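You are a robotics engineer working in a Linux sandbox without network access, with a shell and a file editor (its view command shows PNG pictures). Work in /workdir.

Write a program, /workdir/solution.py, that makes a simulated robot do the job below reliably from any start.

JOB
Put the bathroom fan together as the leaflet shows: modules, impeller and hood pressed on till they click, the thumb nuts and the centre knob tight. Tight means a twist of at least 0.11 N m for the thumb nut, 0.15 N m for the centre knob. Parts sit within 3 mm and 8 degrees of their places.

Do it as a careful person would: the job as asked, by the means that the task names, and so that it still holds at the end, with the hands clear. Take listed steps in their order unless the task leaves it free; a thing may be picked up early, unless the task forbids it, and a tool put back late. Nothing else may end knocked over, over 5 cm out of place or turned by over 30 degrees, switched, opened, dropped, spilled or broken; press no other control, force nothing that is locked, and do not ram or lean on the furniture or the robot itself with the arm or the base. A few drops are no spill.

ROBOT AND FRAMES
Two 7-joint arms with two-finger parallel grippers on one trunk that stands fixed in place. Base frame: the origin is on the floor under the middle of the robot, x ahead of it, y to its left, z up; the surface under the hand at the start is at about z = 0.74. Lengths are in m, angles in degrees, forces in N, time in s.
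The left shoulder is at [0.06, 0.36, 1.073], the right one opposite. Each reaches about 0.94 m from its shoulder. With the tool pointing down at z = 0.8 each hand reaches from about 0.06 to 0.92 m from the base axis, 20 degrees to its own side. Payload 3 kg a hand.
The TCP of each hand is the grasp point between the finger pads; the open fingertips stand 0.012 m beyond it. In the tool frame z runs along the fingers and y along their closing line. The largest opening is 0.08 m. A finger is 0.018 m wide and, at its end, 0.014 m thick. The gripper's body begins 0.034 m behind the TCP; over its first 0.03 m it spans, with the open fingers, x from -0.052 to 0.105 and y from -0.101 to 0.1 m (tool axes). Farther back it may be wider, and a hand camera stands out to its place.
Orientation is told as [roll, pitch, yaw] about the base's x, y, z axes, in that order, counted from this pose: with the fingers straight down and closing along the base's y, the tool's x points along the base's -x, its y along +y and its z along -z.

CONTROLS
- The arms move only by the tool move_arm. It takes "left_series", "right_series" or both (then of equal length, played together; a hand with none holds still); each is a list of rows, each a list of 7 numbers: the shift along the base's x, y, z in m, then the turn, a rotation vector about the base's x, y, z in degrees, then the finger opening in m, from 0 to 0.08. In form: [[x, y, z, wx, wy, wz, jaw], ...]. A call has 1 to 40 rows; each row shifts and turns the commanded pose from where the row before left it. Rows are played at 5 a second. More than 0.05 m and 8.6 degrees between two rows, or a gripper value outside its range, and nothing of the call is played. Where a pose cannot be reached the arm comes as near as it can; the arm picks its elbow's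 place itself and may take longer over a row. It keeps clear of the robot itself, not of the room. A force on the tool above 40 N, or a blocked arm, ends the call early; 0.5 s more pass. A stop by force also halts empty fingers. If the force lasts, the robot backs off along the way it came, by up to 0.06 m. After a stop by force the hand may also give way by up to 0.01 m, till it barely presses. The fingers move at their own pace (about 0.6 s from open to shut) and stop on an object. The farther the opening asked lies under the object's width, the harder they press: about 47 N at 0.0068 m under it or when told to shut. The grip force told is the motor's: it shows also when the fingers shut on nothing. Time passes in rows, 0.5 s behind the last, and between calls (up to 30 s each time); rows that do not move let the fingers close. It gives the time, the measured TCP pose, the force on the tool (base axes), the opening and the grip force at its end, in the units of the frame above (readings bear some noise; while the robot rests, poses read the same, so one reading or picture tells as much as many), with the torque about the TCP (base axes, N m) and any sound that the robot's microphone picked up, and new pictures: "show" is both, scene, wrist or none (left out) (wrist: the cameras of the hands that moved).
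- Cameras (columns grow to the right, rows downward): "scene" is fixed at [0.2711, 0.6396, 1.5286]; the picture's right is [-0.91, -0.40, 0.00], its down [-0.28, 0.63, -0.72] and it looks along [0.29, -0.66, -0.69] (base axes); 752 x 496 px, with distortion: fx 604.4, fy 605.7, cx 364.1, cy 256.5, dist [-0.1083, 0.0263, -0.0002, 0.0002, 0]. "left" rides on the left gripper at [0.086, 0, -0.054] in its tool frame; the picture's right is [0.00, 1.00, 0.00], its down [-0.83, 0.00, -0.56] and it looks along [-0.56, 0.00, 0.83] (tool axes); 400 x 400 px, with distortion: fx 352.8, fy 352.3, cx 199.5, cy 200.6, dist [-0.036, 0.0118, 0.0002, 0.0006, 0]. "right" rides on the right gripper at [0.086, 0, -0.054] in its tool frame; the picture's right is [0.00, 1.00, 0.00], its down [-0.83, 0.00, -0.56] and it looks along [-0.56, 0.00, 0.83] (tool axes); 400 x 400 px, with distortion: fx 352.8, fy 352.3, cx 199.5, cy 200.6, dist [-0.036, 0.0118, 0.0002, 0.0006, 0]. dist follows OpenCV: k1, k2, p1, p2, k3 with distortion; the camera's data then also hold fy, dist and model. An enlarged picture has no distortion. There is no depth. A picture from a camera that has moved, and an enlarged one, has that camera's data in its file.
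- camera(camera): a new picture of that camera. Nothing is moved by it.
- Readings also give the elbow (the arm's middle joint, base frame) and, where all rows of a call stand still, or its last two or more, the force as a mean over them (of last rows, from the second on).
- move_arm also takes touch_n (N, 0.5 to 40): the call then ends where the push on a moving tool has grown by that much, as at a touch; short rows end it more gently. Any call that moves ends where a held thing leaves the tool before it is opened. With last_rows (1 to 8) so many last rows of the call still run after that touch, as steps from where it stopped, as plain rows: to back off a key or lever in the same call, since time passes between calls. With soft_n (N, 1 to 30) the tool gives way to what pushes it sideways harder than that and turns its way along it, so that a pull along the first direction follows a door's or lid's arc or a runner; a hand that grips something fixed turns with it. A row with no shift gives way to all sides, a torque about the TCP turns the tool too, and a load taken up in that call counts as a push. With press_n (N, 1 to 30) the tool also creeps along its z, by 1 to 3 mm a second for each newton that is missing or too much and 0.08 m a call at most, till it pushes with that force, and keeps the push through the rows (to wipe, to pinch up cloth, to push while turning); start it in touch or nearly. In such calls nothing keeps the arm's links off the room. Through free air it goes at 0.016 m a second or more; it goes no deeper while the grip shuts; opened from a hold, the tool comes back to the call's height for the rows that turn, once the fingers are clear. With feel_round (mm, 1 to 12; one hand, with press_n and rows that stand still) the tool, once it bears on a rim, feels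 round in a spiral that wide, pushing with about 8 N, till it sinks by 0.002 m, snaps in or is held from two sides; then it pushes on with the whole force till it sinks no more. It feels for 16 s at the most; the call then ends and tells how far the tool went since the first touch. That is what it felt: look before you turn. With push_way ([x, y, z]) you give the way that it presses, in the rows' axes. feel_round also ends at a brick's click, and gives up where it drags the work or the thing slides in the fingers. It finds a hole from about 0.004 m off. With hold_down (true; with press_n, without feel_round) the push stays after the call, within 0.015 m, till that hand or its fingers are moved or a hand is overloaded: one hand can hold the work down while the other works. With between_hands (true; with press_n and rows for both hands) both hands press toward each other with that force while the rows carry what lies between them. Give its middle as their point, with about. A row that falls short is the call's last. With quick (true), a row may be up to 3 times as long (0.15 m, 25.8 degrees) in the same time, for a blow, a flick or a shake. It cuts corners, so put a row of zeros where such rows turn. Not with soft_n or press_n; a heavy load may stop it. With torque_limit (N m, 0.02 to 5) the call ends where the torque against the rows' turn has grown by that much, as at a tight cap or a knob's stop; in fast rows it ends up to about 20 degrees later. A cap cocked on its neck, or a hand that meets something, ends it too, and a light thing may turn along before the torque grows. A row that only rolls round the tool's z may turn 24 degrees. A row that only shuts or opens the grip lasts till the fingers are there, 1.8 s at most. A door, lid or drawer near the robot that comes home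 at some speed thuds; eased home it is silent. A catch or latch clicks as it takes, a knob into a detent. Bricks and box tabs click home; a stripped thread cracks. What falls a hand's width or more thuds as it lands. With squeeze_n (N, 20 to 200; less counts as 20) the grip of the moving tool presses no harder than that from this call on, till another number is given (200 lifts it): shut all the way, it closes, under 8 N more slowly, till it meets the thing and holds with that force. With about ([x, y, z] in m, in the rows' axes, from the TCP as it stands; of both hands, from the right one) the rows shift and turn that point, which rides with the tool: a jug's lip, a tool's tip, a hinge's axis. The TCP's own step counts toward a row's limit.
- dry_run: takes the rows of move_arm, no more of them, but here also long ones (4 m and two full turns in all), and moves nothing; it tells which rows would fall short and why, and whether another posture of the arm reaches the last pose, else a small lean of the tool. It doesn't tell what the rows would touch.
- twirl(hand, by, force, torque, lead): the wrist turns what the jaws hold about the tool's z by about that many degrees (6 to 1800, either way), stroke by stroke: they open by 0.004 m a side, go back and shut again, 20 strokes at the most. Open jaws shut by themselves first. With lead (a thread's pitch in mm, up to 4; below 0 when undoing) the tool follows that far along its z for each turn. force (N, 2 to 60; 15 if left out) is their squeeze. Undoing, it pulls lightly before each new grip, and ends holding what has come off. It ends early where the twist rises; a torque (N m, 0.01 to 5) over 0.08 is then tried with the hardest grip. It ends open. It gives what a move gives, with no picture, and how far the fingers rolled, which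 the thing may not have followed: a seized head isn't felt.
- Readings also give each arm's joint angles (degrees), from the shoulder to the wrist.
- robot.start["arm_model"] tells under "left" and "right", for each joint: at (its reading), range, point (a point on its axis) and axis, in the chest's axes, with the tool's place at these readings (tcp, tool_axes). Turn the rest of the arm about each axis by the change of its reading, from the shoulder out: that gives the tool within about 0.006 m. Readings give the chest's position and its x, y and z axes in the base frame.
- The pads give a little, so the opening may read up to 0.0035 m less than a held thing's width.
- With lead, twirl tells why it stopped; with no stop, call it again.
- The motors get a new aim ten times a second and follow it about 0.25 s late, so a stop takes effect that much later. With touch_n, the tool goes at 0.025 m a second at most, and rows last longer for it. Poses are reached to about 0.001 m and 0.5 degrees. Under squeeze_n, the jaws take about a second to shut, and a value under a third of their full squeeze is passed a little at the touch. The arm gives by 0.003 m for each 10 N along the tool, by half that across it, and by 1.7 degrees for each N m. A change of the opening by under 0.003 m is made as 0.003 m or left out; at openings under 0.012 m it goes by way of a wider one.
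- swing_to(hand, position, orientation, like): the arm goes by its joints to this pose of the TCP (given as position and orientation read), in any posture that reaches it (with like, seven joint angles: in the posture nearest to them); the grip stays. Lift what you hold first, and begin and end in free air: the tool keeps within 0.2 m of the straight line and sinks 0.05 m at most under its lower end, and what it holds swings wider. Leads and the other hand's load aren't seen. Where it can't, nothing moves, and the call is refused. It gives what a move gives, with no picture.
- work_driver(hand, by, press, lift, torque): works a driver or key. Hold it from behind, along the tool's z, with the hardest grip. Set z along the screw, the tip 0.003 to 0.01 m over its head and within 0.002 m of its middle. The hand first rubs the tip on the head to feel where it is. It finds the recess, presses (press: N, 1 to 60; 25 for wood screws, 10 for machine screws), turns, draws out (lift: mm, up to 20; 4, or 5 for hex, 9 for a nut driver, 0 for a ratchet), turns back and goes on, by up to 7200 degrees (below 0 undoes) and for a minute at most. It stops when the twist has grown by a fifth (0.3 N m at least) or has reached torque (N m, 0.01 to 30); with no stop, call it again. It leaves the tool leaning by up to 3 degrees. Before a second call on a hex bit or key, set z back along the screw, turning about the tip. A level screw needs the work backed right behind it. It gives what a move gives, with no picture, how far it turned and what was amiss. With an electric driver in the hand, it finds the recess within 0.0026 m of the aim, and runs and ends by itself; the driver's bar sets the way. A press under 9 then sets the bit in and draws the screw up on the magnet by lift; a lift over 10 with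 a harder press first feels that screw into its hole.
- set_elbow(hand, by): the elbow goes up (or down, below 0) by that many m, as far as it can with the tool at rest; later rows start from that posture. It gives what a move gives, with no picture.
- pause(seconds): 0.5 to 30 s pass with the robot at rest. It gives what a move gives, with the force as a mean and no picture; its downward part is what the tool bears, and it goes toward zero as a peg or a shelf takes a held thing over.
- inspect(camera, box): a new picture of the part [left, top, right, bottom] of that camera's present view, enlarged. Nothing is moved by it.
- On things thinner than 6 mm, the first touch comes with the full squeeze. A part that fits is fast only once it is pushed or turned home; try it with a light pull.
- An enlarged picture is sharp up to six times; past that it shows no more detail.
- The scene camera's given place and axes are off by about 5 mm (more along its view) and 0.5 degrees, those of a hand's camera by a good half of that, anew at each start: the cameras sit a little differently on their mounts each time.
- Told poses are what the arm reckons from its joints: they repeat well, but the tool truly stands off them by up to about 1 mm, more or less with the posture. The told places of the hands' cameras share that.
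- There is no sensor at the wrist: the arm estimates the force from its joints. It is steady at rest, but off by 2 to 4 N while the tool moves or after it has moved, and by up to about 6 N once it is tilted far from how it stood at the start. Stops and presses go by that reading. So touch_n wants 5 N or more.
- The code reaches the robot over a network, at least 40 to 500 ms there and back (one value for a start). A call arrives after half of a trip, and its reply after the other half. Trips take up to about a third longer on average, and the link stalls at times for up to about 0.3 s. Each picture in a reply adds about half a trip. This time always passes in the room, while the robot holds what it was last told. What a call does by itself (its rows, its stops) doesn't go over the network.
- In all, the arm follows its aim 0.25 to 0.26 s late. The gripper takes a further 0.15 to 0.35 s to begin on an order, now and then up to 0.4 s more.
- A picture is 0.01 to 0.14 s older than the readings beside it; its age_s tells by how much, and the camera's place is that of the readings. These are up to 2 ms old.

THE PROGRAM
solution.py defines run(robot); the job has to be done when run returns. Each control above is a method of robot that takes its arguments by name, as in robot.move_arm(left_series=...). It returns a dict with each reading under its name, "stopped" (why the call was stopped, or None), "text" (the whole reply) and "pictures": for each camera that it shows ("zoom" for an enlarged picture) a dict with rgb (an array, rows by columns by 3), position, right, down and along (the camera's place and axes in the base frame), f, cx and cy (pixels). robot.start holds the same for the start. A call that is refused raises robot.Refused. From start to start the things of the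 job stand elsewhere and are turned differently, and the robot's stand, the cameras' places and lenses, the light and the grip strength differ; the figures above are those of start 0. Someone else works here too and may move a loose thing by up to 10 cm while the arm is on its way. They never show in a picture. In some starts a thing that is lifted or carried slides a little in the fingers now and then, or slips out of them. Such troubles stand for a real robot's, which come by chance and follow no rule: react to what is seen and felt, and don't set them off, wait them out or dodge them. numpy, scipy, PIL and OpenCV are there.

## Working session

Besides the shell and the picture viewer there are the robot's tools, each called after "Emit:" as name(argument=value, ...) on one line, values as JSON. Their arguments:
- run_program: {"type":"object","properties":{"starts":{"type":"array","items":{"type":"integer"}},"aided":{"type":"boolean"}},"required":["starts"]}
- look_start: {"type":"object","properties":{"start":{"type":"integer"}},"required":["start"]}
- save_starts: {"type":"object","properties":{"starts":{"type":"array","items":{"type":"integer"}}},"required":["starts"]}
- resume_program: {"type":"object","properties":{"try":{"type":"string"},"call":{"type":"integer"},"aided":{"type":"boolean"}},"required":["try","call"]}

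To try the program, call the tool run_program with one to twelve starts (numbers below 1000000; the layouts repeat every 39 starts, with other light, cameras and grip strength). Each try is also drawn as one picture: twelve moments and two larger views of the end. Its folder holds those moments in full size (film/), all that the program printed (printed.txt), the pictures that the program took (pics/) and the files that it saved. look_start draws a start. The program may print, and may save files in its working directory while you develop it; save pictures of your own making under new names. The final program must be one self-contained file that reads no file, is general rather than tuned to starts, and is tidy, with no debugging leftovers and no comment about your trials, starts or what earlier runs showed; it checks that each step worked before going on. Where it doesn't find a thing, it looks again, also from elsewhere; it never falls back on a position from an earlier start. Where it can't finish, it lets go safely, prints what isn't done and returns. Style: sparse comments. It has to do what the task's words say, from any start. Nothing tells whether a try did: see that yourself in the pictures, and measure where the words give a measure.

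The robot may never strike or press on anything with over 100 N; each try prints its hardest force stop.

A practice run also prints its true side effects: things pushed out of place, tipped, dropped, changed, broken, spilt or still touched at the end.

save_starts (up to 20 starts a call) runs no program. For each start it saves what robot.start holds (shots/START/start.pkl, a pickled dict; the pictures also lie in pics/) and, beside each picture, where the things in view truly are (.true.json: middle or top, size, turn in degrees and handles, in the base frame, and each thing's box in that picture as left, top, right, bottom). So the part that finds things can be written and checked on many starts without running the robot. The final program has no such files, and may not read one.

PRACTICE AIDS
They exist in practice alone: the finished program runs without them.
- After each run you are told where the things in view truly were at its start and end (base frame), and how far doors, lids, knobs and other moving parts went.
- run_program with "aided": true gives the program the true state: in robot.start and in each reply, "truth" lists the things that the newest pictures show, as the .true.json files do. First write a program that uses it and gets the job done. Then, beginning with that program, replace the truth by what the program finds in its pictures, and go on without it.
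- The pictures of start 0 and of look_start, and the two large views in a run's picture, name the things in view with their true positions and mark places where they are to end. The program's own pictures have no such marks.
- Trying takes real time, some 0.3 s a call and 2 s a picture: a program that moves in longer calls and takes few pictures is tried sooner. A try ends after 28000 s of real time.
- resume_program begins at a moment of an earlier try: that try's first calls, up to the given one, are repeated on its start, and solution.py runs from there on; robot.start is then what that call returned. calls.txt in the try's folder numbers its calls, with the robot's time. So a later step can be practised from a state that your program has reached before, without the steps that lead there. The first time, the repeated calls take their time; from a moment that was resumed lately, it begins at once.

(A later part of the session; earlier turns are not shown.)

Emit:
run_program(starts=[55,59,61,63,65,66,67,69,71,73,74,77], aided=true)

```text
start 55: the program ran to its end; ended at 1821 s after 700 calls; force stops 0; side effects: none; picture: runs/042_start55/film.png
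truly, at the start (base frame, m): fan back plate middle [0.671, -0.103, 0.758], turned -98.0 degrees; rubber bush middle [0.536, -0.04, 0.745], turned 178.0 degrees; rubber bush middle [0.566, 0.201, 0.745], turned -74.0 degrees; rubber bush middle [0.783, 0.295, 0.745], turned -130.0 degrees; fan motor middle [0.731, 0.112, 0.769], turned 50.0 degrees; capacitor middle [0.524, -0.099, 0.757], turned 19.0 degrees; filter mat middle [0.835, -0.503, 0.748], turned 168.0 degrees; front disc middle [0.536, -0.345, 0.748], turned 6.0 degrees; thumb nut middle [0.553, 0.085, 0.746], turned -71.0 degrees; thumb nut middle [0.789, 0.402, 0.746], turned -132.0 degrees; thumb nut middle [0.815, -0.062, 0.746], turned -96.0 degrees; impeller middle [0.7, 0.262, 0.753], turned -97.0 degrees; timer module middle [0.614, 0.375, 0.751], turned -41.0 degrees; humidity module middle [0.576, 0.268, 0.751], turned 92.0 degrees; fan hood middle [0.73, -0.317, 0.801], turned -93.0 degrees; centre knob middle [0.567, -0.486, 0.749], turned -62.0 degrees
truly, at the end (base frame, m): fan back plate middle [0.641, -0.056, 0.758], turned -101.0 degrees; rubber bush middle [0.695, -0.065, 0.755], turned 4.0 degrees; rubber bush middle [0.623, -0.004, 0.755], turned -141.0 degrees; fan motor middle [0.636, -0.042, 0.777], turned 19.0 degrees; filter mat middle [0.641, -0.057, 0.83], turned -159.0 degrees; front disc middle [0.641, -0.055, 0.848], turned 24.0 degrees; thumb nut middle [0.623, -0.004, 0.769], turned -88.0 degrees; thumb nut middle [0.695, -0.066, 0.769], turned -130.0 degrees; thumb nut middle [0.605, -0.097, 0.769], turned -130.0 degrees; impeller middle [0.641, -0.055, 0.801], turned -108.0 degrees; timer module middle [0.707, -0.014, 0.763], turned -101.0 degrees; humidity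 module middle [0.687, -0.118, 0.763], turned 79.0 degrees; fan hood middle [0.641, -0.056, 0.805], turned -101.0 degrees; centre knob middle [0.641, -0.056, 0.865], turned -38.0 degrees
the rubber bush does not go on
the right hand was stopped: stopped in row 5 (right hand): the held thing left the tool; the commanded pose is now the measured one
not done: []

start 59: the program ran to its end; ended at 1637 s after 591 calls; force stops 0; side effects: none; picture: runs/042_start59/film.png
truly, at the start (base frame, m): fan back plate middle [0.653, -0.027, 0.758], turned -93.0 degrees; rubber bush middle [0.524, 0.065, 0.745], turned -66.0 degrees; rubber bush middle [0.805, 0.169, 0.745], turned -57.0 degrees; rubber bush middle [0.477, 0.314, 0.745], turned -22.0 degrees; fan motor middle [0.652, 0.212, 0.769], turned -102.0 degrees; capacitor middle [0.562, 0.36, 0.757], turned -133.0 degrees; filter mat middle [0.781, -0.489, 0.748], turned -20.0 degrees; front disc middle [0.47, -0.237, 0.748], turned 61.0 degrees; thumb nut middle [0.463, 0.384, 0.746], turned 3.0 degrees; thumb nut middle [0.432, 0.344, 0.746], turned -17.0 degrees; thumb nut middle [0.624, 0.323, 0.746], turned -49.0 degrees; impeller middle [0.478, 0.215, 0.753], turned -140.0 degrees; timer module middle [0.649, 0.106, 0.751], turned 11.0 degrees; humidity module middle [0.477, -0.004, 0.751], turned 115.0 degrees; fan hood middle [0.7, -0.259, 0.801], turned -172.0 degrees; centre knob middle [0.621, -0.46, 0.749], turned -101.0 degrees
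truly, at the end (base frame, m): fan back plate middle [0.634, -0.022, 0.758], turned -97.0 degrees; rubber bush middle [0.6, -0.066, 0.755], turned -19.0 degrees; fan motor middle [0.647, -0.023, 0.777], turned -97.0 degrees; capacitor middle [0.573, -0.013, 0.761], turned -139.0 degrees; filter mat middle [0.633, -0.022, 0.83], turned -13.0 degrees; front disc middle [0.634, -0.022, 0.848], turned 67.0 degrees; thumb nut middle [0.688, -0.029, 0.769], turned -71.0 degrees; timer module middle [0.697, 0.023, 0.763], turned -97.0 degrees; fan hood middle [0.634, -0.022, 0.805], turned 173.0 degrees; centre knob middle [0.634, -0.022, 0.865], turned -63.0 degrees
not done: []

start 61: the program ran to its end; ended at 1805 s after 665 calls; force stops 0; side effects: none; picture: runs/042_start61/film.png
truly, at the start (base frame, m): fan back plate middle [0.702, -0.106, 0.758], turned -88.0 degrees; rubber bush middle [0.603, 0.02, 0.745], turned -55.0 degrees; rubber bush middle [0.568, -0.084, 0.745], turned -112.0 degrees; rubber bush middle [0.682, 0.22, 0.745], turned 117.0 degrees; fan motor middle [0.778, 0.073, 0.769], turned 97.0 degrees; capacitor middle [0.548, -0.167, 0.757], turned 33.0 degrees; filter mat middle [0.749, -0.501, 0.748], turned 2.0 degrees; front disc middle [0.563, -0.295, 0.748], turned -88.0 degrees; thumb nut middle [0.554, 0.129, 0.746], turned 162.0 degrees; thumb nut middle [0.733, 0.168, 0.746], turned 75.0 degrees; thumb nut middle [0.558, 0.074, 0.746], turned -117.0 degrees; impeller middle [0.508, 0.353, 0.753], turned -19.0 degrees; timer module middle [0.755, 0.265, 0.751], turned -132.0 degrees; humidity module middle [0.663, 0.082, 0.751], turned 9.0 degrees; fan hood middle [0.748, -0.315, 0.801], turned -87.0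 degrees; centre knob middle [0.596, -0.428, 0.749], turned -142.0 degrees
truly, at the end (base frame, m): fan back plate middle [0.65, -0.062, 0.758], turned -83.0 degrees; rubber bush middle [0.703, -0.055, 0.755], turned 165.0 degrees; fan motor middle [0.641, -0.05, 0.777], turned 37.0 degrees; front disc middle [0.649, -0.062, 0.848], turned -81.0 degrees; thumb nut middle [0.704, -0.055, 0.769], turned -170.0 degrees; thumb nut middle [0.629, -0.113, 0.769], turned 36.0 degrees; thumb nut middle [0.616, -0.018, 0.769], turned -134.0 degrees; timer module middle [0.699, -0.002, 0.763], turned 97.0 degrees; humidity module middle [0.713, -0.107, 0.763], turned -83.0 degrees; fan hood middle [0.65, -0.062, 0.805], turned -83.0 degrees; centre knob middle [0.65, -0.062, 0.865], turned -130.0 degrees
not done: []

start 63: the program ran to its end; ended at 1562 s after 596 calls; force stops 0; side effects: none; picture: runs/042_start63/film.png
truly, at the start (base frame, m): fan back plate middle [0.616, -0.156, 0.758], turned -165.0 degrees; rubber bush middle [0.727, 0.197, 0.745], turned -97.0 degrees; rubber bush middle [0.599, 0.051, 0.745], turned -25.0 degrees; rubber bush middle [0.634, 0.048, 0.745], turned 4.0 degrees; fan motor middle [0.826, -0.029, 0.769], turned -168.0 degrees; capacitor middle [0.831, 0.249, 0.757], turned -78.0 degrees; filter mat middle [0.752, -0.62, 0.748], turned 136.0 degrees; front disc middle [0.599, -0.386, 0.748], turned -93.0 degrees; thumb nut middle [0.754, 0.077, 0.746], turned -113.0 degrees; thumb nut middle [0.779, -0.208, 0.746], turned 102.0 degrees; thumb nut middle [0.557, 0.271, 0.746], turned 23.0 degrees; impeller middle [0.866, 0.332, 0.753], turned -10.0 degrees; timer module middle [0.689, 0.028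, 0.751], turned 109.0 degrees; humidity module middle [0.546, 0.059, 0.751], turned 141.0 degrees; fan hood middle [0.78, -0.368, 0.801], turned -90.0 degrees; centre knob middle [0.576, -0.507, 0.749], turned 79.0 degrees
truly, at the end (base frame, m): fan back plate middle [0.585, -0.146, 0.758], turned -172.0 degrees; rubber bush middle [0.535, -0.125, 0.755], turned -90.0 degrees; rubber bush middle [0.628, -0.112, 0.755], turned -61.0 degrees; rubber bush middle [0.593, -0.201, 0.755], turned 0.0 degrees; fan motor middle [0.588, -0.159, 0.777], turned -172.0 degrees; capacitor middle [0.577, -0.085, 0.761], turned -115.0 degrees; front disc middle [0.585, -0.146, 0.848], turned -70.0 degrees; thumb nut middle [0.534, -0.125, 0.769], turned -136.0 degrees; thumb nut middle [0.593, -0.201, 0.769], turned -120.0 degrees; timer module middle [0.646, -0.195, 0.763], turned 8.0 degrees; humidity module middle [0.541, -0.21, 0.763], turned -172.0 degrees; fan hood middle [0.585, -0.146, 0.805], turned -82.0 degrees; centre knob middle [0.585, -0.146, 0.865], turned 109.0 degrees
cannot find the fan
not done: []

start 65: the program ran to its end; ended at 147 s after 112 calls; force stops 0; side effects: none; picture: runs/042_start65/film.png
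truly, at the start (base frame, m): fan back plate middle [0.63, -0.105, 0.758], turned -91.0 degrees; rubber bush middle [0.713, 0.36, 0.745], turned -126.0 degrees; rubber bush middle [0.554, 0.026, 0.745], turned -63.0 degrees; rubber bush middle [0.45, -0.024, 0.745], turned -171.0 degrees; fan motor middle [0.832, 0.288, 0.769], turned -137.0 degrees; capacitor middle [0.492, 0.01, 0.757], turned 32.0 degrees; filter mat middle [0.734, -0.582, 0.748], turned 64.0 degrees; front disc middle [0.547, -0.318, 0.748], turned -88.0 degrees; thumb nut middle [0.493, -0.18, 0.746], turned -25.0 degrees; thumb nut middle [0.489, -0.12, 0.746], turned 67.0 degrees; thumb nut middle [0.673, 0.257, 0.746], turned 88.0 degrees; impeller middle [0.575, 0.181, 0.753], turned 119.0 degrees; timer module middle [0.478, 0.286, 0.751], turned -98.0 degrees; humidity module middle [0.729, 0.098, 0.751], turned -98.0 degrees; fan hood middle [0.729, -0.33, 0.801], turned -92.0 degrees; centre knob middle [0.499, -0.475, 0.749], turned 25.0 degrees
truly, at the end (base frame, m): fan back plate middle [0.63, -0.105, 0.758], turned -91.0 degrees; rubber bush middle [0.713, 0.36, 0.745], turned -126.0 degrees; rubber bush middle [0.554, 0.026, 0.745], turned -63.0 degrees; rubber bush middle [0.45, -0.024, 0.745], turned -171.0 degrees; fan motor middle [0.832, 0.288, 0.769], turned -137.0 degrees; capacitor middle [0.492, 0.01, 0.757], turned 32.0 degrees; filter mat middle [0.734, -0.582, 0.748], turned 64.0 degrees; front disc middle [0.547, -0.318, 0.748], turned -88.0 degrees; thumb nut middle [0.493, -0.18, 0.746], turned -25.0 degrees; thumb nut middle [0.489, -0.12, 0.746], turned 67.0 degrees; thumb nut middle [0.673, 0.257, 0.746], turned 88.0 degrees; impeller middle [0.575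, 0.181, 0.753], turned 119.0 degrees; timer module middle [0.478, 0.286, 0.751], turned -98.0 degrees; humidity module middle [0.729, 0.098, 0.751], turned -98.0 degrees; fan hood middle [0.729, -0.33, 0.801], turned -92.0 degrees; centre knob middle [0.499, -0.475, 0.749], turned 25.0 degrees
cannot find the hood
not done: ['rubber bush', 'rubber bush', 'rubber bush', 'motor', 'thumb nut', 'thumb nut', 'thumb nut', 'humidity module', 'timer module', 'capacitor', 'impeller', 'hood', 'filter mat', 'front disc', 'centre knob']

start 66: the program ran to its end; ended at 1996 s after 637 calls; force stops 0; side effects: none; picture: runs/042_start66/film.png
truly, at the start (base frame, m): fan back plate middle [0.684, -0.025, 0.758], turned 82.0 degrees; rubber bush middle [0.589, 0.115, 0.745], turned 147.0 degrees; rubber bush middle [0.569, 0.294, 0.745], turned -56.0 degrees; rubber bush middle [0.537, 0.23, 0.745], turned -9.0 degrees; fan motor middle [0.671, 0.163, 0.769], turned -88.0 degrees; capacitor middle [0.755, 0.321, 0.757], turned 75.0 degrees; filter mat middle [0.613, -0.495, 0.748], turned -72.0 degrees; front disc middle [0.501, -0.291, 0.748], turned -91.0 degrees; thumb nut middle [0.478, 0.023, 0.746], turned -63.0 degrees; thumb nut middle [0.524, -0.038, 0.746], turned 144.0 degrees; thumb nut middle [0.647, 0.43, 0.746], turned -138.0 degrees; impeller middle [0.652, 0.31, 0.753], turned 1.0 degrees; timer module middle [0.778, 0.23, 0.751], turned -44.0 degrees; humidity module middle [0.502, 0.166, 0.751], turned 54.0 degrees; fan hood middle [0.685, -0.248, 0.801], turned -90.0 degrees; centre knob middle [0.451, -0.51, 0.749], turned 32.0 degrees
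truly, at the end (base frame, m): fan back plate middle [0.674, 0.022, 0.758], turned 79.0 degrees; rubber bush middle [0.71, 0.063, 0.755], turned 135.0 degrees; fan motor middle [0.684, 0.032, 0.777], turned -41.0 degrees; capacitor middle [0.735, 0.011, 0.761], turned 79.0 degrees; filter mat middle [0.674, 0.022, 0.83], turned -55.0 degrees; front disc middle [0.674, 0.022, 0.848], turned -102.0 degrees; impeller middle [0.675, 0.021, 0.801], turned -26.0 degrees; timer module middle [0.608, -0.019, 0.763], turned 79.0 degrees; fan hood middle [0.674, 0.022, 0.805], turned -101.0 degrees; centre knob middle [0.674, 0.022, 0.865], turned 46.0 degrees
the left hand was stopped: stopped in row 21 (left hand): the held thing left the tool; the commanded pose is now the measured one
the right hand was stopped: stopped in row 10 (right hand): the held thing left the tool; the commanded pose is now the measured one
not done: []

start 67: the program ran to its end; ended at 1399 s after 517 calls; force stops 4, the hardest at 47 N; side effects: wr impeller is still touched; picture: runs/042_start67/film.png
truly, at the start (base frame, m): fan back plate middle [0.681, -0.165, 0.758], turned 177.0 degrees; rubber bush middle [0.459, -0.178, 0.745], turned 131.0 degrees; rubber bush middle [0.523, -0.091, 0.745], turned 134.0 degrees; rubber bush middle [0.388, 0.006, 0.745], turned -79.0 degrees; fan motor middle [0.594, 0.037, 0.769], turned 112.0 degrees; capacitor middle [0.7, 0.118, 0.757], turned -111.0 degrees; filter mat middle [0.798, -0.586, 0.748], turned -65.0 degrees; front disc middle [0.438, -0.369, 0.748], turned -85.0 degrees; thumb nut middle [0.419, -0.133, 0.746], turned 66.0 degrees; thumb nut middle [0.732, -0.024, 0.746], turned -162.0 degrees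; thumb nut middle [0.51, 0.175, 0.746], turned 1.0 degrees; impeller middle [0.697, 0.239, 0.753], turned 161.0 degrees; timer module middle [0.457, 0.169, 0.751], turned -109.0 degrees; humidity module middle [0.519, 0.226, 0.751], turned 154.0 degrees; fan hood middle [0.677, -0.398, 0.801], turned -87.0 degrees; centre knob middle [0.534, -0.514, 0.749], turned 130.0 degrees
truly, at the end (base frame, m): fan back plate middle [0.64, -0.521, 0.933], turned 107.0 degrees; fan motor middle [0.642, -0.507, 0.951], turned -13.0 degrees; capacitor middle [0.698, -0.504, 0.935], turned 174.0 degrees; front disc middle [0.438, -0.369, 0.748], turned -85.0 degrees; thumb nut middle [0.587, -0.537, 0.943], turned -16.0 degrees; thumb nut middle [0.68, -0.559, 0.943], turned 138.0 degrees; thumb nut middle [0.653, -0.468, 0.943], turned -25.0 degrees; impeller middle [0.639, -0.521, 0.975], turned 76.0 degrees; timer module middle [0.6, -0.588, 0.938], turned -73.0 degrees; humidity module middle [0.57, -0.486, 0.938], turned 106.0 degrees; fan hood middle [0.699, -0.538, 0.801], turned -61.0 degrees
cannot find the fan
the impeller has not clicked
the right hand was stopped: stopped in row 12 (right hand): the force on the tool passed its limit at 47 N (the readings are from after the stop); the commanded pose is now the measured one
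the right hand was stopped: stopped in row 5 (right hand): the force on the tool passed its limit at 40 N (the readings are from after the stop); the commanded pose is now the measured one
the right hand was stopped: stopped in row 5 (right hand): the force on the tool passed its limit at 40 N (the readings are from after the stop); the commanded pose is now the measured one
the right hand was stopped: stopped in row 5 (right hand): the force on the tool passed its limit at 40 N (the readings are from after the stop); the commanded pose is now the measured one
giving up
not done: ['impeller', 'hood', 'filter mat', 'front disc', 'centre knob']

start 69: the program ran to its end; ended at 2490 s after 998 calls; force stops 0; side effects: none; picture: runs/042_start69/film.png
truly, at the start (base frame, m): fan back plate middle [0.744, -0.053, 0.758], turned -175.0 degrees; rubber bush middle [0.705, 0.256, 0.745], turned -79.0 degrees; rubber bush middle [0.588, 0.286, 0.745], turned 20.0 degrees; rubber bush middle [0.649, 0.206, 0.745], turned 35.0 degrees; fan motor middle [0.773, 0.154, 0.769], turned 81.0 degrees; capacitor middle [0.865, 0.188, 0.757], turned 177.0 degrees; filter mat middle [0.786, -0.474, 0.748], turned -11.0 degrees; front disc middle [0.597, -0.294, 0.748], turned -95.0 degrees; thumb nut middle [0.593, 0.091, 0.746], turned 165.0 degrees; thumb nut middle [0.67, 0.1, 0.746], turned -23.0 degrees; thumb nut middle [0.756, 0.364, 0.746], turned 57.0 degrees; impeller middle [0.878, 0.316, 0.753], turned 173.0 degrees; timer module middle [0.601, 0.145, 0.751], turned 117.0 degrees; humidity module middle [0.625, 0.423, 0.751], turned -139.0 degrees; fan hood middle [0.79, -0.284, 0.801], turned -83.0 degrees; centre knob middle [0.589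, -0.535, 0.749], turned -74.0 degrees
truly, at the end (base frame, m): fan back plate middle [0.66, -0.021, 0.758], turned -176.0 degrees; rubber bush middle [0.665, -0.077, 0.755], turned -34.0 degrees; rubber bush middle [0.706, 0.01, 0.755], turned 87.0 degrees; rubber bush middle [0.611, 0.002, 0.755], turned -169.0 degrees; fan motor middle [0.647, -0.015, 0.777], turned 65.0 degrees; capacitor middle [0.656, 0.04, 0.761], turned 136.0 degrees; filter mat middle [0.66, -0.021, 0.83], turned 4.0 degrees; front disc middle [0.661, -0.021, 0.848], turned -76.0 degrees; thumb nut middle [0.611, 0.002, 0.769], turned 91.0 degrees; thumb nut middle [0.705, 0.01, 0.769], turned -65.0 degrees; thumb nut middle [0.664, -0.076, 0.769], turned 43.0 degrees; impeller middle [0.66, -0.02, 0.801], turned 117.0 degrees; timer module middle [0.717, -0.074, 0.764], turned -175.0 degrees; fan hood middle [0.66, -0.021, 0.805], turned -85.0 degrees; centre knob middle [0.66, -0.021, 0.865], turned -49.0 degrees
the rubber bush does not go on
the left hand was stopped: stopped in row 5 (left hand): the held thing left the tool; the commanded pose is now the measured one
cannot get hold of the thumb nut
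cannot get hold of the thumb nut
not done: []

start 71: the program ran to its end; ended at 2025 s after 866 calls; force stops 1, the hardest at 47 N; side effects: wr hood is still touched; picture: runs/042_start71/film.png
truly, at the start (base frame, m): fan back plate middle [0.714, -0.013, 0.758], turned -91.0 degrees; rubber bush middle [0.876, -0.037, 0.745], turned 97.0 degrees; rubber bush middle [0.526, -0.072, 0.745], turned 151.0 degrees; rubber bush middle [0.628, 0.111, 0.745], turned 18.0 degrees; fan motor middle [0.808, 0.185, 0.769], turned 37.0 degrees; capacitor middle [0.543, 0.034, 0.757], turned 86.0 degrees; filter mat middle [0.8, -0.502, 0.748], turned 177.0 degrees; front disc middle [0.575, -0.218, 0.748], turned 179.0 degrees; thumb nut middle [0.57, 0.099, 0.746], turned 120.0 degrees; thumb nut middle [0.686, 0.239, 0.746], turned 99.0 degrees; thumb nut middle [0.893, 0.354, 0.746], turned 152.0 degrees; impeller middle [0.785, 0.362, 0.753], turned 83.0 degrees; timer module middle [0.633, 0.358, 0.751], turned -5.0 degrees; humidity module middle [0.587, 0.293, 0.751], turned -34.0 degrees; fan hood middle [0.78, -0.273, 0.801], turned -90.0 degrees; centre knob middle [0.587, -0.345, 0.749], turned -113.0 degrees
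truly, at the end (base frame, m): fan back plate middle [0.669, -0.016, 0.758], turned -98.0 degrees; rubber bush middle [0.635, -0.059, 0.755], turned 103.0 degrees; rubber bush middle [0.723, -0.024, 0.755], turned 124.0 degrees; fan motor middle [0.663, -0.003, 0.777], turned 22.0 degrees; capacitor middle [0.609, -0.007, 0.761], turned 108.0 degrees; filter mat middle [0.8, -0.502, 0.748], turned 177.0 degrees; front disc middle [0.575, -0.218, 0.748], turned 179.0 degrees; thumb nut middle [0.649, 0.035, 0.769], turned 95.0 degrees; thumb nut middle [0.723, -0.024, 0.769], turned 84.0 degrees; thumb nut middle [0.635, -0.059, 0.769], turned 50.0 degrees; impeller middle [0.669, -0.016, 0.801], turned 60.0 degrees; timer module middle [0.733, 0.029, 0.763], turned -99.0 degrees; humidity module middle [0.718, -0.076, 0.763], turned -98.0 degrees; fan hood middle [0.632, -0.519, 0.953], turned 86.0 degrees; centre knob middle [0.587, -0.345, 0.749], turned -113.0 degrees
the right hand was stopped: stopped in row 38 (right hand): the force on the tool passed its limit at 47 N (the readings are from after the stop); the commanded pose is now the measured one
the right hand was stopped: stopped in row 3 (right hand): the force on the tool changed by as much as was asked; the commanded pose now lies on the row's line, as far along as the tool got
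the right hand was stopped: stopped in row 3 (right hand): the force on the tool changed by as much as was asked; the commanded pose now lies on the row's line, as far along as the tool got
the hood does not go on
the hood does not go on
the hood does not go on
the hood does not go on
the hood does not go on
the hood does not go on
giving up
not done: ['hood', 'filter mat', 'front disc', 'centre knob']

start 73: the program ran to its end; ended at 747 s after 655 calls; force stops 0; side effects: none; picture: runs/042_start73/film.png
truly, at the start (base frame, m): fan back plate middle [0.771, -0.052, 0.758], turned -93.0 degrees; rubber bush middle [0.588, -0.091, 0.745], turned 113.0 degrees; rubber bush middle [0.566, 0.1, 0.745], turned 63.0 degrees; rubber bush middle [0.609, -0.131, 0.745], turned 135.0 degrees; fan motor middle [0.795, 0.182, 0.769], turned 145.0 degrees; capacitor middle [0.524, 0.208, 0.757], turned -131.0 degrees; filter mat middle [0.906, -0.489, 0.748], turned -109.0 degrees; front disc middle [0.601, -0.271, 0.748], turned -93.0 degrees; thumb nut middle [0.687, 0.272, 0.746], turned 144.0 degrees; thumb nut middle [0.597, 0.163, 0.746], turned -110.0 degrees; thumb nut middle [0.56, 0.278, 0.746], turned 90.0 degrees; impeller middle [0.821, 0.394, 0.753], turned -20.0 degrees; timer module middle [0.627, 0.103, 0.751], turned 131.0 degrees; humidity module middle [0.599, -0.037, 0.751], turned -16.0 degrees; fan hood middle [0.81, -0.294, 0.801], turned -92.0 degrees; centre knob middle [0.543, -0.433, 0.749], turned 102.0 degrees
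truly, at the end (base frame, m): fan back plate middle [0.68, 0.028, 0.758], turned -93.0 degrees; rubber bush middle [0.649, -0.018, 0.755], turned 34.0 degrees; fan motor middle [0.671, 0.017, 0.777], turned 147.0 degrees; capacitor middle [0.524, 0.208, 0.757], turned -131.0 degrees; filter mat middle [0.906, -0.489, 0.748], turned -109.0 degrees; front disc middle [0.601, -0.271, 0.748], turned -93.0 degrees; thumb nut middle [0.687, 0.272, 0.746], turned 144.0 degrees; thumb nut middle [0.66, 0.094, 0.755], turned -98.0 degrees; thumb nut middle [0.56, 0.278, 0.746], turned 90.0 degrees; impeller middle [0.821, 0.394, 0.753], turned -20.0 degrees; timer module middle [0.7, 0.191, 0.758], turned 180.0 degrees; humidity module middle [0.549, -0.14, 0.758], turned 0.0 degrees; fan hood middle [0.81, -0.294, 0.801], turned -92.0 degrees
the left hand was stopped: stopped in row 8 (left hand): the held thing left the tool; the commanded pose is now the measured one
cannot find the thumb nut
the right hand was stopped: out of reach
the right hand was stopped: out of reach
the right hand was stopped: out of reach
the right hand was stopped: out of reach
giving up
not done: ['thumb nut', 'thumb nut', 'thumb nut', 'humidity module', 'timer module', 'capacitor', 'impeller', 'hood', 'filter mat', 'front disc', 'centre knob']

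start 74: the program ran to its end; ended at 1180 s after 458 calls; force stops 5, the hardest at 57 N; side effects: wr impeller is still touched; picture: runs/042_start74/film.png
truly, at the start (base frame, m): fan back plate middle [0.71, 0.0, 0.758], turned -90.0 degrees; rubber bush middle [0.613, 0.276, 0.745], turned 51.0 degrees; rubber bush middle [0.648, 0.136, 0.745], turned -90.0 degrees; rubber bush middle [0.714, 0.234, 0.745], turned 115.0 degrees; fan motor middle [0.721, 0.333, 0.769], turned 13.0 degrees; filter mat middle [0.774, -0.497, 0.748], turned -164.0 degrees; front disc middle [0.576, -0.2, 0.748], turned -25.0 degrees; thumb nut middle [0.596, 0.155, 0.746], turned 161.0 degrees; thumb nut middle [0.773, 0.149, 0.746], turned -172.0 degrees; impeller middle [0.766, 0.483, 0.753], turned 115.0 degrees; timer module middle [0.611, 0.377, 0.751], turned 32.0 degrees; humidity module middle [0.852, 0.185, 0.751], turned 10.0 degrees; fan hood middle [0.78, -0.218, 0.801], turned -90.0 degrees; centre knob middle [0.756, -0.353, 0.749], turned 76.0 degrees
truly, at the end (base frame, m): fan back plate middle [0.63, 0.245, 0.758], turned -70.0 degrees; rubber bush middle [0.621, 0.191, 0.755], turned 80.0 degrees; rubber bush middle [0.589, 0.281, 0.755], turned -3.0 degrees; rubber bush middle [0.683, 0.264, 0.755], turned -153.0 degrees; fan motor middle [0.62, 0.253, 0.777], turned 50.0 degrees; capacitor middle [0.573, 0.224, 0.761], turned 127.0 degrees; filter mat middle [0.774, -0.497, 0.748], turned -164.0 degrees; front disc middle [0.58, -0.294, 0.748], turned -25.0 degrees; thumb nut middle [0.682, 0.264, 0.769], turned 174.0 degrees; thumb nut middle [0.588, 0.281, 0.769], turned 171.0 degrees; thumb nut middle [0.621, 0.191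, 0.769], turned 169.0 degrees; impeller middle [0.63, 0.245, 0.801], turned 106.0 degrees; timer module middle [0.666, 0.314, 0.763], turned 109.0 degrees; humidity module middle [0.702, 0.215, 0.763], turned -71.0 degrees; fan hood middle [0.78, -0.218, 0.801], turned -90.0 degrees; centre knob middle [0.756, -0.353, 0.749], turned 76.0 degrees
cannot find the fan
the impeller has not clicked
the left hand was stopped: stopped in row 11 (left hand): the force on the tool passed its limit at 50 N (the readings are from after the stop); the commanded pose is now the measured one
the left hand was stopped: stopped in row 5 (left hand): the force on the tool passed its limit at 40 N (the readings are from after the stop); the commanded pose is now the measured one
the left hand was stopped: stopped in row 7 (left hand): the force on the tool passed its limit at 41 N (the readings are from after the stop); the commanded pose is now the measured one
the left hand was stopped: stopped in row 7 (left hand): the force on the tool passed its limit at 40 N (the readings are from after the stop); the commanded pose is now the measured one
giving up
not done: ['impeller', 'hood', 'filter mat', 'front disc', 'centre knob']

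start 77: the program ran to its end; ended at 2034 s after 693 calls; force stops 0; side effects: none; picture: runs/042_start77/film.png
truly, at the start (base frame, m): fan back plate middle [0.664, -0.153, 0.758], turned -92.0 degrees; rubber bush middle [0.468, -0.078, 0.745], turned -164.0 degrees; rubber bush middle [0.514, -0.152, 0.745], turned -159.0 degrees; rubber bush middle [0.638, 0.017, 0.745], turned -87.0 degrees; fan motor middle [0.736, 0.036, 0.769], turned 80.0 degrees; capacitor middle [0.571, 0.158, 0.757], turned 59.0 degrees; filter mat middle [0.736, -0.628, 0.748], turned -55.0 degrees; front disc middle [0.534, -0.401, 0.748], turned -81.0 degrees; thumb nut middle [0.628, 0.077, 0.746], turned -180.0 degrees; thumb nut middle [0.516, 0.046, 0.746], turned -126.0 degrees; thumb nut middle [0.546, 0.276, 0.746], turned -24.0 degrees; impeller middle [0.819, 0.211, 0.753], turned -94.0 degrees; timer module middle [0.488, 0.106, 0.751], turned 150.0 degrees; humidity module middle [0.694, 0.175, 0.751], turned -73.0 degrees; fan hood middle [0.73, -0.378, 0.801], turned -88.0 degrees; centre knob middle [0.595, -0.546, 0.749], turned -2.0 degrees
truly, at the end (base frame, m): fan back plate middle [0.596, -0.126, 0.758], turned -96.0 degrees; rubber bush middle [0.573, -0.076, 0.755], turned 109.0 degrees; rubber bush middle [0.563, -0.17, 0.755], turned -164.0 degrees; fan motor middle [0.591, -0.113, 0.777], turned 24.0 degrees; capacitor middle [0.535, -0.119, 0.761], turned 68.0 degrees; front disc middle [0.596, -0.127, 0.848], turned -83.0 degrees; thumb nut middle [0.574, -0.076, 0.769], turned 165.0 degrees; thumb nut middle [0.651, -0.132, 0.769], turned 174.0 degrees; thumb nut middle [0.564, -0.171, 0.769], turned -58.0 degrees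; impeller middle [0.596, -0.126, 0.801], turned -130.0 degrees; timer module middle [0.658, -0.08, 0.763], turned -96.0 degrees; humidity module middle [0.647, -0.185, 0.764], turned -95.0 degrees; centre knob middle [0.596, -0.126, 0.865], turned -7.0 degrees
the humidity module does not go on
the right hand was stopped: stopped in row 7 (right hand): the held thing left the tool; the commanded pose is now the measured one
not done: []
```

```bash
cd /workdir; grep -n "hood" runs/042_start65/log.txt | head -12 | cut -c1-200; echo; grep -n "== impeller" -A48 runs/042_start67/log.txt | head -64 | cut -c1-230
```

```text
4:  10.2 #6   identify hood 0.18/197 [578.5 -60.4   0. ] y85 l0 err[-150.5  269.6    0. ] tilt0
5:  10.2 #7   identify hood 0.18/175 [899.  53.   0.] y38 l0 err[170. 383.   0.] tilt0
9:  16.8 #12   identify hood 0.36/206 [ 721.1 -328.3   -0. ] y-0 l0 err[-7.9  1.7 -0. ] tilt0
10:  16.8 #13   identify hood 0.19/149 [610.3 -99.5   0. ] y1 l0 err[-118.7  230.5    0. ] tilt0
14:  22.7 #18   identify hood 0.46/144 [ 719.7 -324.6   -0. ] y-0 l0 err[-9.3  5.4 -0. ] tilt0
15:  22.7 #19   identify hood 0.28/210 [ 574.4 -124.9    0. ] y-1 l0 err[-154.6  205.1    0. ] tilt0
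19:  30.2 #24   identify hood 0.43/188 [ 725.7 -332.    -0. ] y-1 l0 err[-3.3 -2.  -0. ] tilt0
20:  30.2 #25   identify hood 0.05/210 [ 623.6 -396.1    0. ] y31 l0 err[-105.4  -66.1    0. ] tilt0
24:  40.1 #31   identify hood 0.07/166 [447.6 170.6  -0. ] y1 l0 err[-281.4  500.6   -0. ] tilt0
25:  40.1 #32   identify hood 0.04/189 [422.2 308.   -0. ] y61 l0 err[-306.8  638.    -0. ] tilt0
28:  45.9 #36   identify hood 0.08/201 [396.4   9.3   0. ] y9 l0 err[-332.6  339.3    0. ] tilt0
29:  45.9 #37   identify hood 0.08/198 [763.8  44.6   0. ] y74 l0 err[ 34.8 374.6   0. ] tilt0

315:1303.6 #465  install ======== impeller
316-1307.2 #467    see back plate 0.79/179 [ 584.4 -132.    -0. ] y176 l0 err[-0.6 -1.   0.5] tilt0
317-1307.2 #467   locate True J[ 66  34 -32  94  20  58 -62]
318-1307.2 #467   take_hold impeller l[697.7 237.3  28.5] y-60 t0 cost 8
319-1312.2 #469    see impeller 0.99/75 [697.3 238.    0. ] y0 l0 err[ 0.3 -1.  -0.3] tilt0
320-1317.8 #471   take_hold True hold [ 0.4  0.  28.2] gap 32.4 J[ 40  50 -31 100  37  41 -72]
321-1317.8 #471   insert l[ 584.2 -132.8   76.2] y-79 t0
322-1322.4 #473    see_load impeller 0.98/66 [ 584.9 -135.1   81.1] y-19 l2 err[-0.1 -1.8 -1.3] tilt1
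323-1322.4 #473    see_load True ERR impeller prior[-0.6  0.   4.8] raw[ 0.9  0.3 -1.3] used[-0.3  0.2 -0.4] hold [ 0.5  0.4 32.9] gap 31.9
324-1328.4 #475    feel True off[ 0.5 -0.3] z 82.7 part 49.8 F[-0.3 -0.4  2.1] gap 31.9
325-1333.2 #480       > ['heard: snap']
326-1333.2 #480    press z 81.3 part 48.4 F[ 0.1  0.6 23.6] gap 31.9 heard: snap
327-1336.5 #484     see back plate 0.70/98 [ 584.2 -131.2   -0. ] y176 l0 err[ 0.2 -0.2  0.5] tilt0
328-1340.2 #486     !! locate cannot find the fan
329-1340.2 #486    !! check cannot find the fan
330-1340.2 #486   check back plate 0.23/167 [ 603.7 -153.6   -0. ] y149 l0 err[ 19.7 -22.6   0.5] tilt0
331-1340.2 #486   !! install cannot find the fan
332-1340.2 #486  recover RECOVER
333:1343.4 #488  install ======== impeller
334-1353.5 #491    see back plate 0.94/90 [ 585.2 -130.7   -0. ] y176 l0 err[1.2 0.3 0.5] tilt0
335-1353.5 #491   locate True J[  4   6  16 131  -2  43 -39]
336-1353.5 #491   take_hold impeller r[ 584.1 -132.3   76.9] y70 t0 cost 3
337-1356.3 #493    see impeller 1.00/75 [ 584.  -132.    48.4] y-19 l0 err[-0.  -1.   0.1] tilt0
338-1361.3 #495   take_hold True hold [-0.2 -0.1 28.9] gap 32.2 J[  9  28  14 122 -13  31 -38]
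339-1361.3 #495   insert r[ 584.8 -131.1   76.9] y70 t0
340-1363.5 #497    see_load impeller 0.04/67 [ 584.1 -131.6   79.7] y-19 l0 err[-0.9 -0.5 -6.7] tilt0
341-1363.5 #497    see_load True ERR impeller prior[-0.8  0.9  0.6] raw[-1.5  1.7 -6.7] used[-0.8  1.4  0.3] hold [-0.2 -0.3 28.9] gap 32.2
342-1369.5 #499    feel True off[-0.1  0.5] z 77.2 part 48.3 F[ 1.3  0.3 -4.5] gap 32.2
343-1378.4 #508    press z 75.3 part 46.4 F[-1.5 -0.5 44.4] gap 32.3 
344-1378.4 #508    !! insert the impeller has not clicked
345-1378.4 #508   !! install the impeller has not clicked
346-1378.4 #508  recover RECOVER
347-1380.3 #509   put_down r[569.8  79.9  28.9] y89 t0
348-1383.4 #510      > ['stopped in row 12 (right hand): the force on the tool passed its limit at 47 N (the readings are from after the stop); the command']
349-1383.4 #510    !! put_down the right hand was stopped: stopped in row 12 (right hand): the force on the tool passed its limit at 47 N (the readings are from after the stop); the commanded pose is now the measured one
350-1383.4 #510   !! recover the right hand was stopped: stopped in row 12 (right hand): the force on the tool passed its limit at 47 N (the readings are from after the stop); the commanded pose is now the measured one
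351-1383.4 #510  recover RECOVER
352-1384.5 #511   put_down r[569.8  79.9  28.9] y89 t0
353-1386.4 #512      > ['stopped in row 5 (right hand): the force on the tool passed its limit at 40 N (the readings are from after the stop); the commande']
354-1386.4 #512    !! put_down the right hand was stopped: stopped in row 5 (right hand): the force on the tool passed its limit at 40 N (the readings are from after the stop); the commanded pose is now the measured one
355-1386.4 #512   !! recover the right hand was stopped: stopped in row 5 (right hand): the force on the tool passed its limit at 40 N (the readings are from after the stop); the commanded pose is now the measured one
356-1386.4 #512  recover RECOVER
357-1387.5 #513   put_down r[569.8  79.9  28.9] y89 t0
358-1389.3 #514      > ['stopped in row 5 (right hand): the force on the tool passed its limit at 40 N (the readings are from after the stop); the commande']
359-1389.3 #514    !! put_down the right hand was stopped: stopped in row 5 (right hand): the force on the tool passed its limit at 40 N (the readings are from after the stop); the commanded pose is now the measured one
360-1389.3 #514   !! recover the right hand was stopped: stopped in row 5 (right hand): the force on the tool passed its limit at 40 N (the readings are from after the stop); the commanded pose is now the measured one
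361-1389.3 #514  recover RECOVER
362-1390.5 #515   put_down r[569.8  79.9  28.9] y89 t0
363-1392.3 #516      > ['stopped in row 5 (right hand): the force on the tool passed its limit at 40 N (the readings are from after the stop); the commande']
364-1392.3 #516    !! put_down the right hand was stopped: stopped in row 5 (right hand): the force on the tool passed its limit at 40 N (the readings are from after the stop); the commanded pose is now the measured one
365-1392.3 #516   !! recover the right hand was stopped: stopped in row 5 (right hand): the force on the tool passed its limit at 40 N (the readings are from after the stop); the commanded pose is now the measured one
366-1398.5 #517  pictures 182 cpu 44.212714374
```

```bash
cd /workdir; grep -n "== impeller" -A34 runs/042_start74/log.txt | head -40 | cut -c1-230; echo; grep -n "cannot find the fan" -B12 -A12 runs/042_start63/log.txt | cut -c1-200 | head -40
```

```text
263:1099.4 #406  install ======== impeller
264-1102.4 #408    see back plate 0.87/182 [614.4  17.9  -0. ] y-93 l0 err[ 0.4 -0.1  0.5] tilt0
265-1102.4 #408   locate True J[ 45  19 -18 113   8  50 -52]
266-1102.4 #408   take_hold impeller l[765.6 482.3  28.5] y-40 t0 cost 1
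267-1108.0 #410    see impeller 0.96/75 [766.2 483.3   0. ] y0 l0 err[ 0.2  0.3 -0.3] tilt0
268-1113.0 #412   take_hold True hold [ 0.5  0.1 29.3] gap 32.8 J[  8  57 -23  82  26  47 -63]
269-1113.0 #412   insert l[613.7  16.6  77.3] y-73 t0
270-1118.0 #414    see_load impeller 0.04/68 [613.2  17.4  80. ] y-33 l0 err[ 1.2  0.3 -7.3] tilt0
271-1118.0 #414    see_load True ERR impeller prior[-0.4  0.6 -0.4] raw[-0.1  0.9 -7.3] used[ 0.6  0.2 -0.5] hold [ 0.6 -0.5 29.4] gap 32.8
272-1124.0 #416    feel True off[ 0.3 -0.3] z 78.3 part 48.9 F[2.1 0.1 1.1] gap 32.8
273-1128.2 #421       > ['heard: snap']
274-1128.2 #421    press z 77.0 part 47.6 F[-0.5  0.4 25.1] gap 32.7 heard: snap
275-1131.3 #425     see back plate 0.73/99 [614.4  18.   -0. ] y-93 l0 err[0.4 1.  0.5] tilt0
276-1134.8 #427     !! locate cannot find the fan
277-1134.8 #427    !! check cannot find the fan
278-1134.8 #427   check back plate 0.29/178 [605.3 -10.   -0. ] y-120 l0 err[ -8.7 -27.    0.5] tilt0
279-1134.8 #427   !! install cannot find the fan
280-1134.8 #427  recover RECOVER
281:1137.6 #429  install ======== impeller
282-1140.4 #431    see back plate 0.84/135 [614.2  17.6  -0. ] y-93 l0 err[0.2 0.6 0.5] tilt0
283-1140.4 #431   locate True J[ 48  20 -21 113   9  50 -53]
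284-1140.4 #431   take_hold impeller l[613.6  17.   76.5] y-80 t0 cost 0
285-1143.0 #433    see impeller 0.96/75 [614.1  17.1  48. ] y-33 l0 err[ 0.1  0.1 -0.4] tilt0
286-1148.2 #435   take_hold True hold [-0.  0. 29.] gap 32.2 J[ 46  39 -15 103  15  40 -58]
287-1148.2 #435   insert l[613.4  16.8  77. ] y-80 t0
288-1150.3 #437    see_load impeller 0.09/67 [613.9  16.8  79.4] y-33 l0 err[ 0.9 -0.2 -7.9] tilt0
289-1150.3 #437    see_load True ERR impeller prior[ 0.6  0.2 -1. ] raw[ 1.   0.6 -7.9] used[ 1.4 -0.1 -0.9] hold [ 0.3 -0.5 29.2] gap 32.2
290-1156.0 #439    feel True off[-0.1 -0.2] z 77.1 part 47.9 F[ 0.4  0.9 -4.4] gap 32.2
291-1164.7 #449    press z 74.8 part 45.6 F[-1.3 -0.8 45.7] gap 32.2 
292-1164.7 #449    !! insert the impeller has not clicked
293-1164.7 #449   !! install the impeller has not clicked
294-1164.7 #449  recover RECOVER
295-1166.5 #450   put_down l[610.6 230.   29.2] y-62 t0
296-1169.4 #451      > ['stopped in row 11 (left hand): the force on the tool passed its limit at 50 N (the readings are from after the stop); the commande']
297-1169.4 #451    !! put_down the left hand was stopped: stopped in row 11 (left hand): the force on the tool passed its limit at 50 N (the readings are from after the stop); the commanded pose is now the measured one
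298-1169.4 #451   !! recover the left hand was stopped: stopped in row 11 (left hand): the force on the tool passed its limit at 50 N (the readings are from after the stop); the commanded pose is now the measured one
299-1169.4 #451  recover RECOVER
300-1170.4 #452   put_down l[620.6 230.   29.2] y-62 t0
301-1172.1 #453      > ['stopped in row 5 (left hand): the force on the tool passed its limit at 40 N (the readings are from after the stop); the commanded']
302-1172.1 #453    !! put_down the left hand was stopped: stopped in row 5 (left hand): the force on the tool passed its limit at 40 N (the readings are from after the stop); the commanded pose is now the measured one

263-1075.9 #413  install ======== capacitor
264-1075.9 #413   take_hold capacitor l[831.3 248.3  35.4] y-40 t10 cost 10
265-1085.0 #416    see capacitor 1.00/116 [831.4 248.5   0. ] y0 l0 err[ 0.4 -0.5  0. ] tilt0
266-1089.2 #418   take_hold True hold [ 6.3  0.  34.5] gap 18.5 J[ 33  71 -41  66  56  53 -57]
267-1089.2 #418   insert l[576.9 -80.4  39.1] y-77 t10
268-1093.5 #420     see back plate 0.87/172 [ 586.5 -141.9    0. ] y-171 l0 err[ 0.5 -0.9  0.5] tilt0
269-1093.5 #420    locate True J[ 73  49 -37 100  53  41 -70]
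270-1093.5 #421    see_load capacitor 0.21/103 [576.3 -79.8  31.4] y-36 l0 err[ 1.3 -0.8 -4.6] tilt0
271-1093.5 #421    see_load True ERR capacitor prior[0.7 1.2 0.2] raw[ 0.1  0.8 -4.6] used[0.6 0.8 0.2] hold [ 6.4 -0.4 34.5] gap 18.5
272-1098.6 #423    feel True off[ 0.1 -0.1] z 39.1 part 4.0 F[-2.1 -0.3  1.2] gap 18.5
273-1100.8 #426    press z 39.1 part 4.0 F[ 0.  -1.2  9. ] gap 18.5 
274-1103.5 #430     see back plate 0.72/171 [ 586.9 -141.5    0. ] y-171 l0 err[ 0.9 -0.5  0.5] tilt0
275:1106.6 #432     !! locate cannot find the fan
276:1106.6 #432    !! check cannot find the fan
277-1106.6 #432   check back plate 0.19/234 [ 577.7 -162.5   -0. ] y-140 l0 err[ -8.3 -21.5   0.5] tilt0
278:1106.6 #432   !! install cannot find the fan
279-1106.6 #432  recover RECOVER
280-1109.1 #434  install ======== capacitor
281-1109.1 #434   take_hold capacitor r[577.5 -81.6  38.1] y70 t0 cost 3
282-1119.4 #437    see capacitor 0.95/87 [577.2 -79.9   4.1] y-36 l0 err[0.2 0.1 0.1] tilt0
283-1123.6 #439   take_hold True hold [ 0.9  0.  34.1] gap 18.7 J[ 19  35   9 117 -10  28 -34]
284-1123.6 #439   insert r[577.7 -80.8  38.1] y70 t0
285-1125.6 #441     see back plate 0.92/122 [ 586.1 -140.7   -0. ] y-171 l0 err[0.1 0.3 0.5] tilt0
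286-1125.6 #441    locate True J[ 18  31  10 118 -10  31 -35]
287-1125.6 #442    see_load capacitor 0.23/108 [577.5 -81.9  28.6] y-36 l1 err[-0.6 -0.2 -7.4] tilt0
288-1125.6 #442    see_load True ERR capacitor prior[-0.6  0.8  0.5] raw[-0.7  0.5 -7.4] used[-0.4  0.5  0.6] hold [ 0.8 -0.4 34.1] gap 18.7
289-1130.5 #444    feel True off[-0.2  0.6] z 38.5 part 4.4 F[ 0.  -0.6 -1. ] gap 18.7
290-1132.7 #447    press z 38.5 part 4.4 F[ 0.6 -0.4  8.7] gap 18.7 
```

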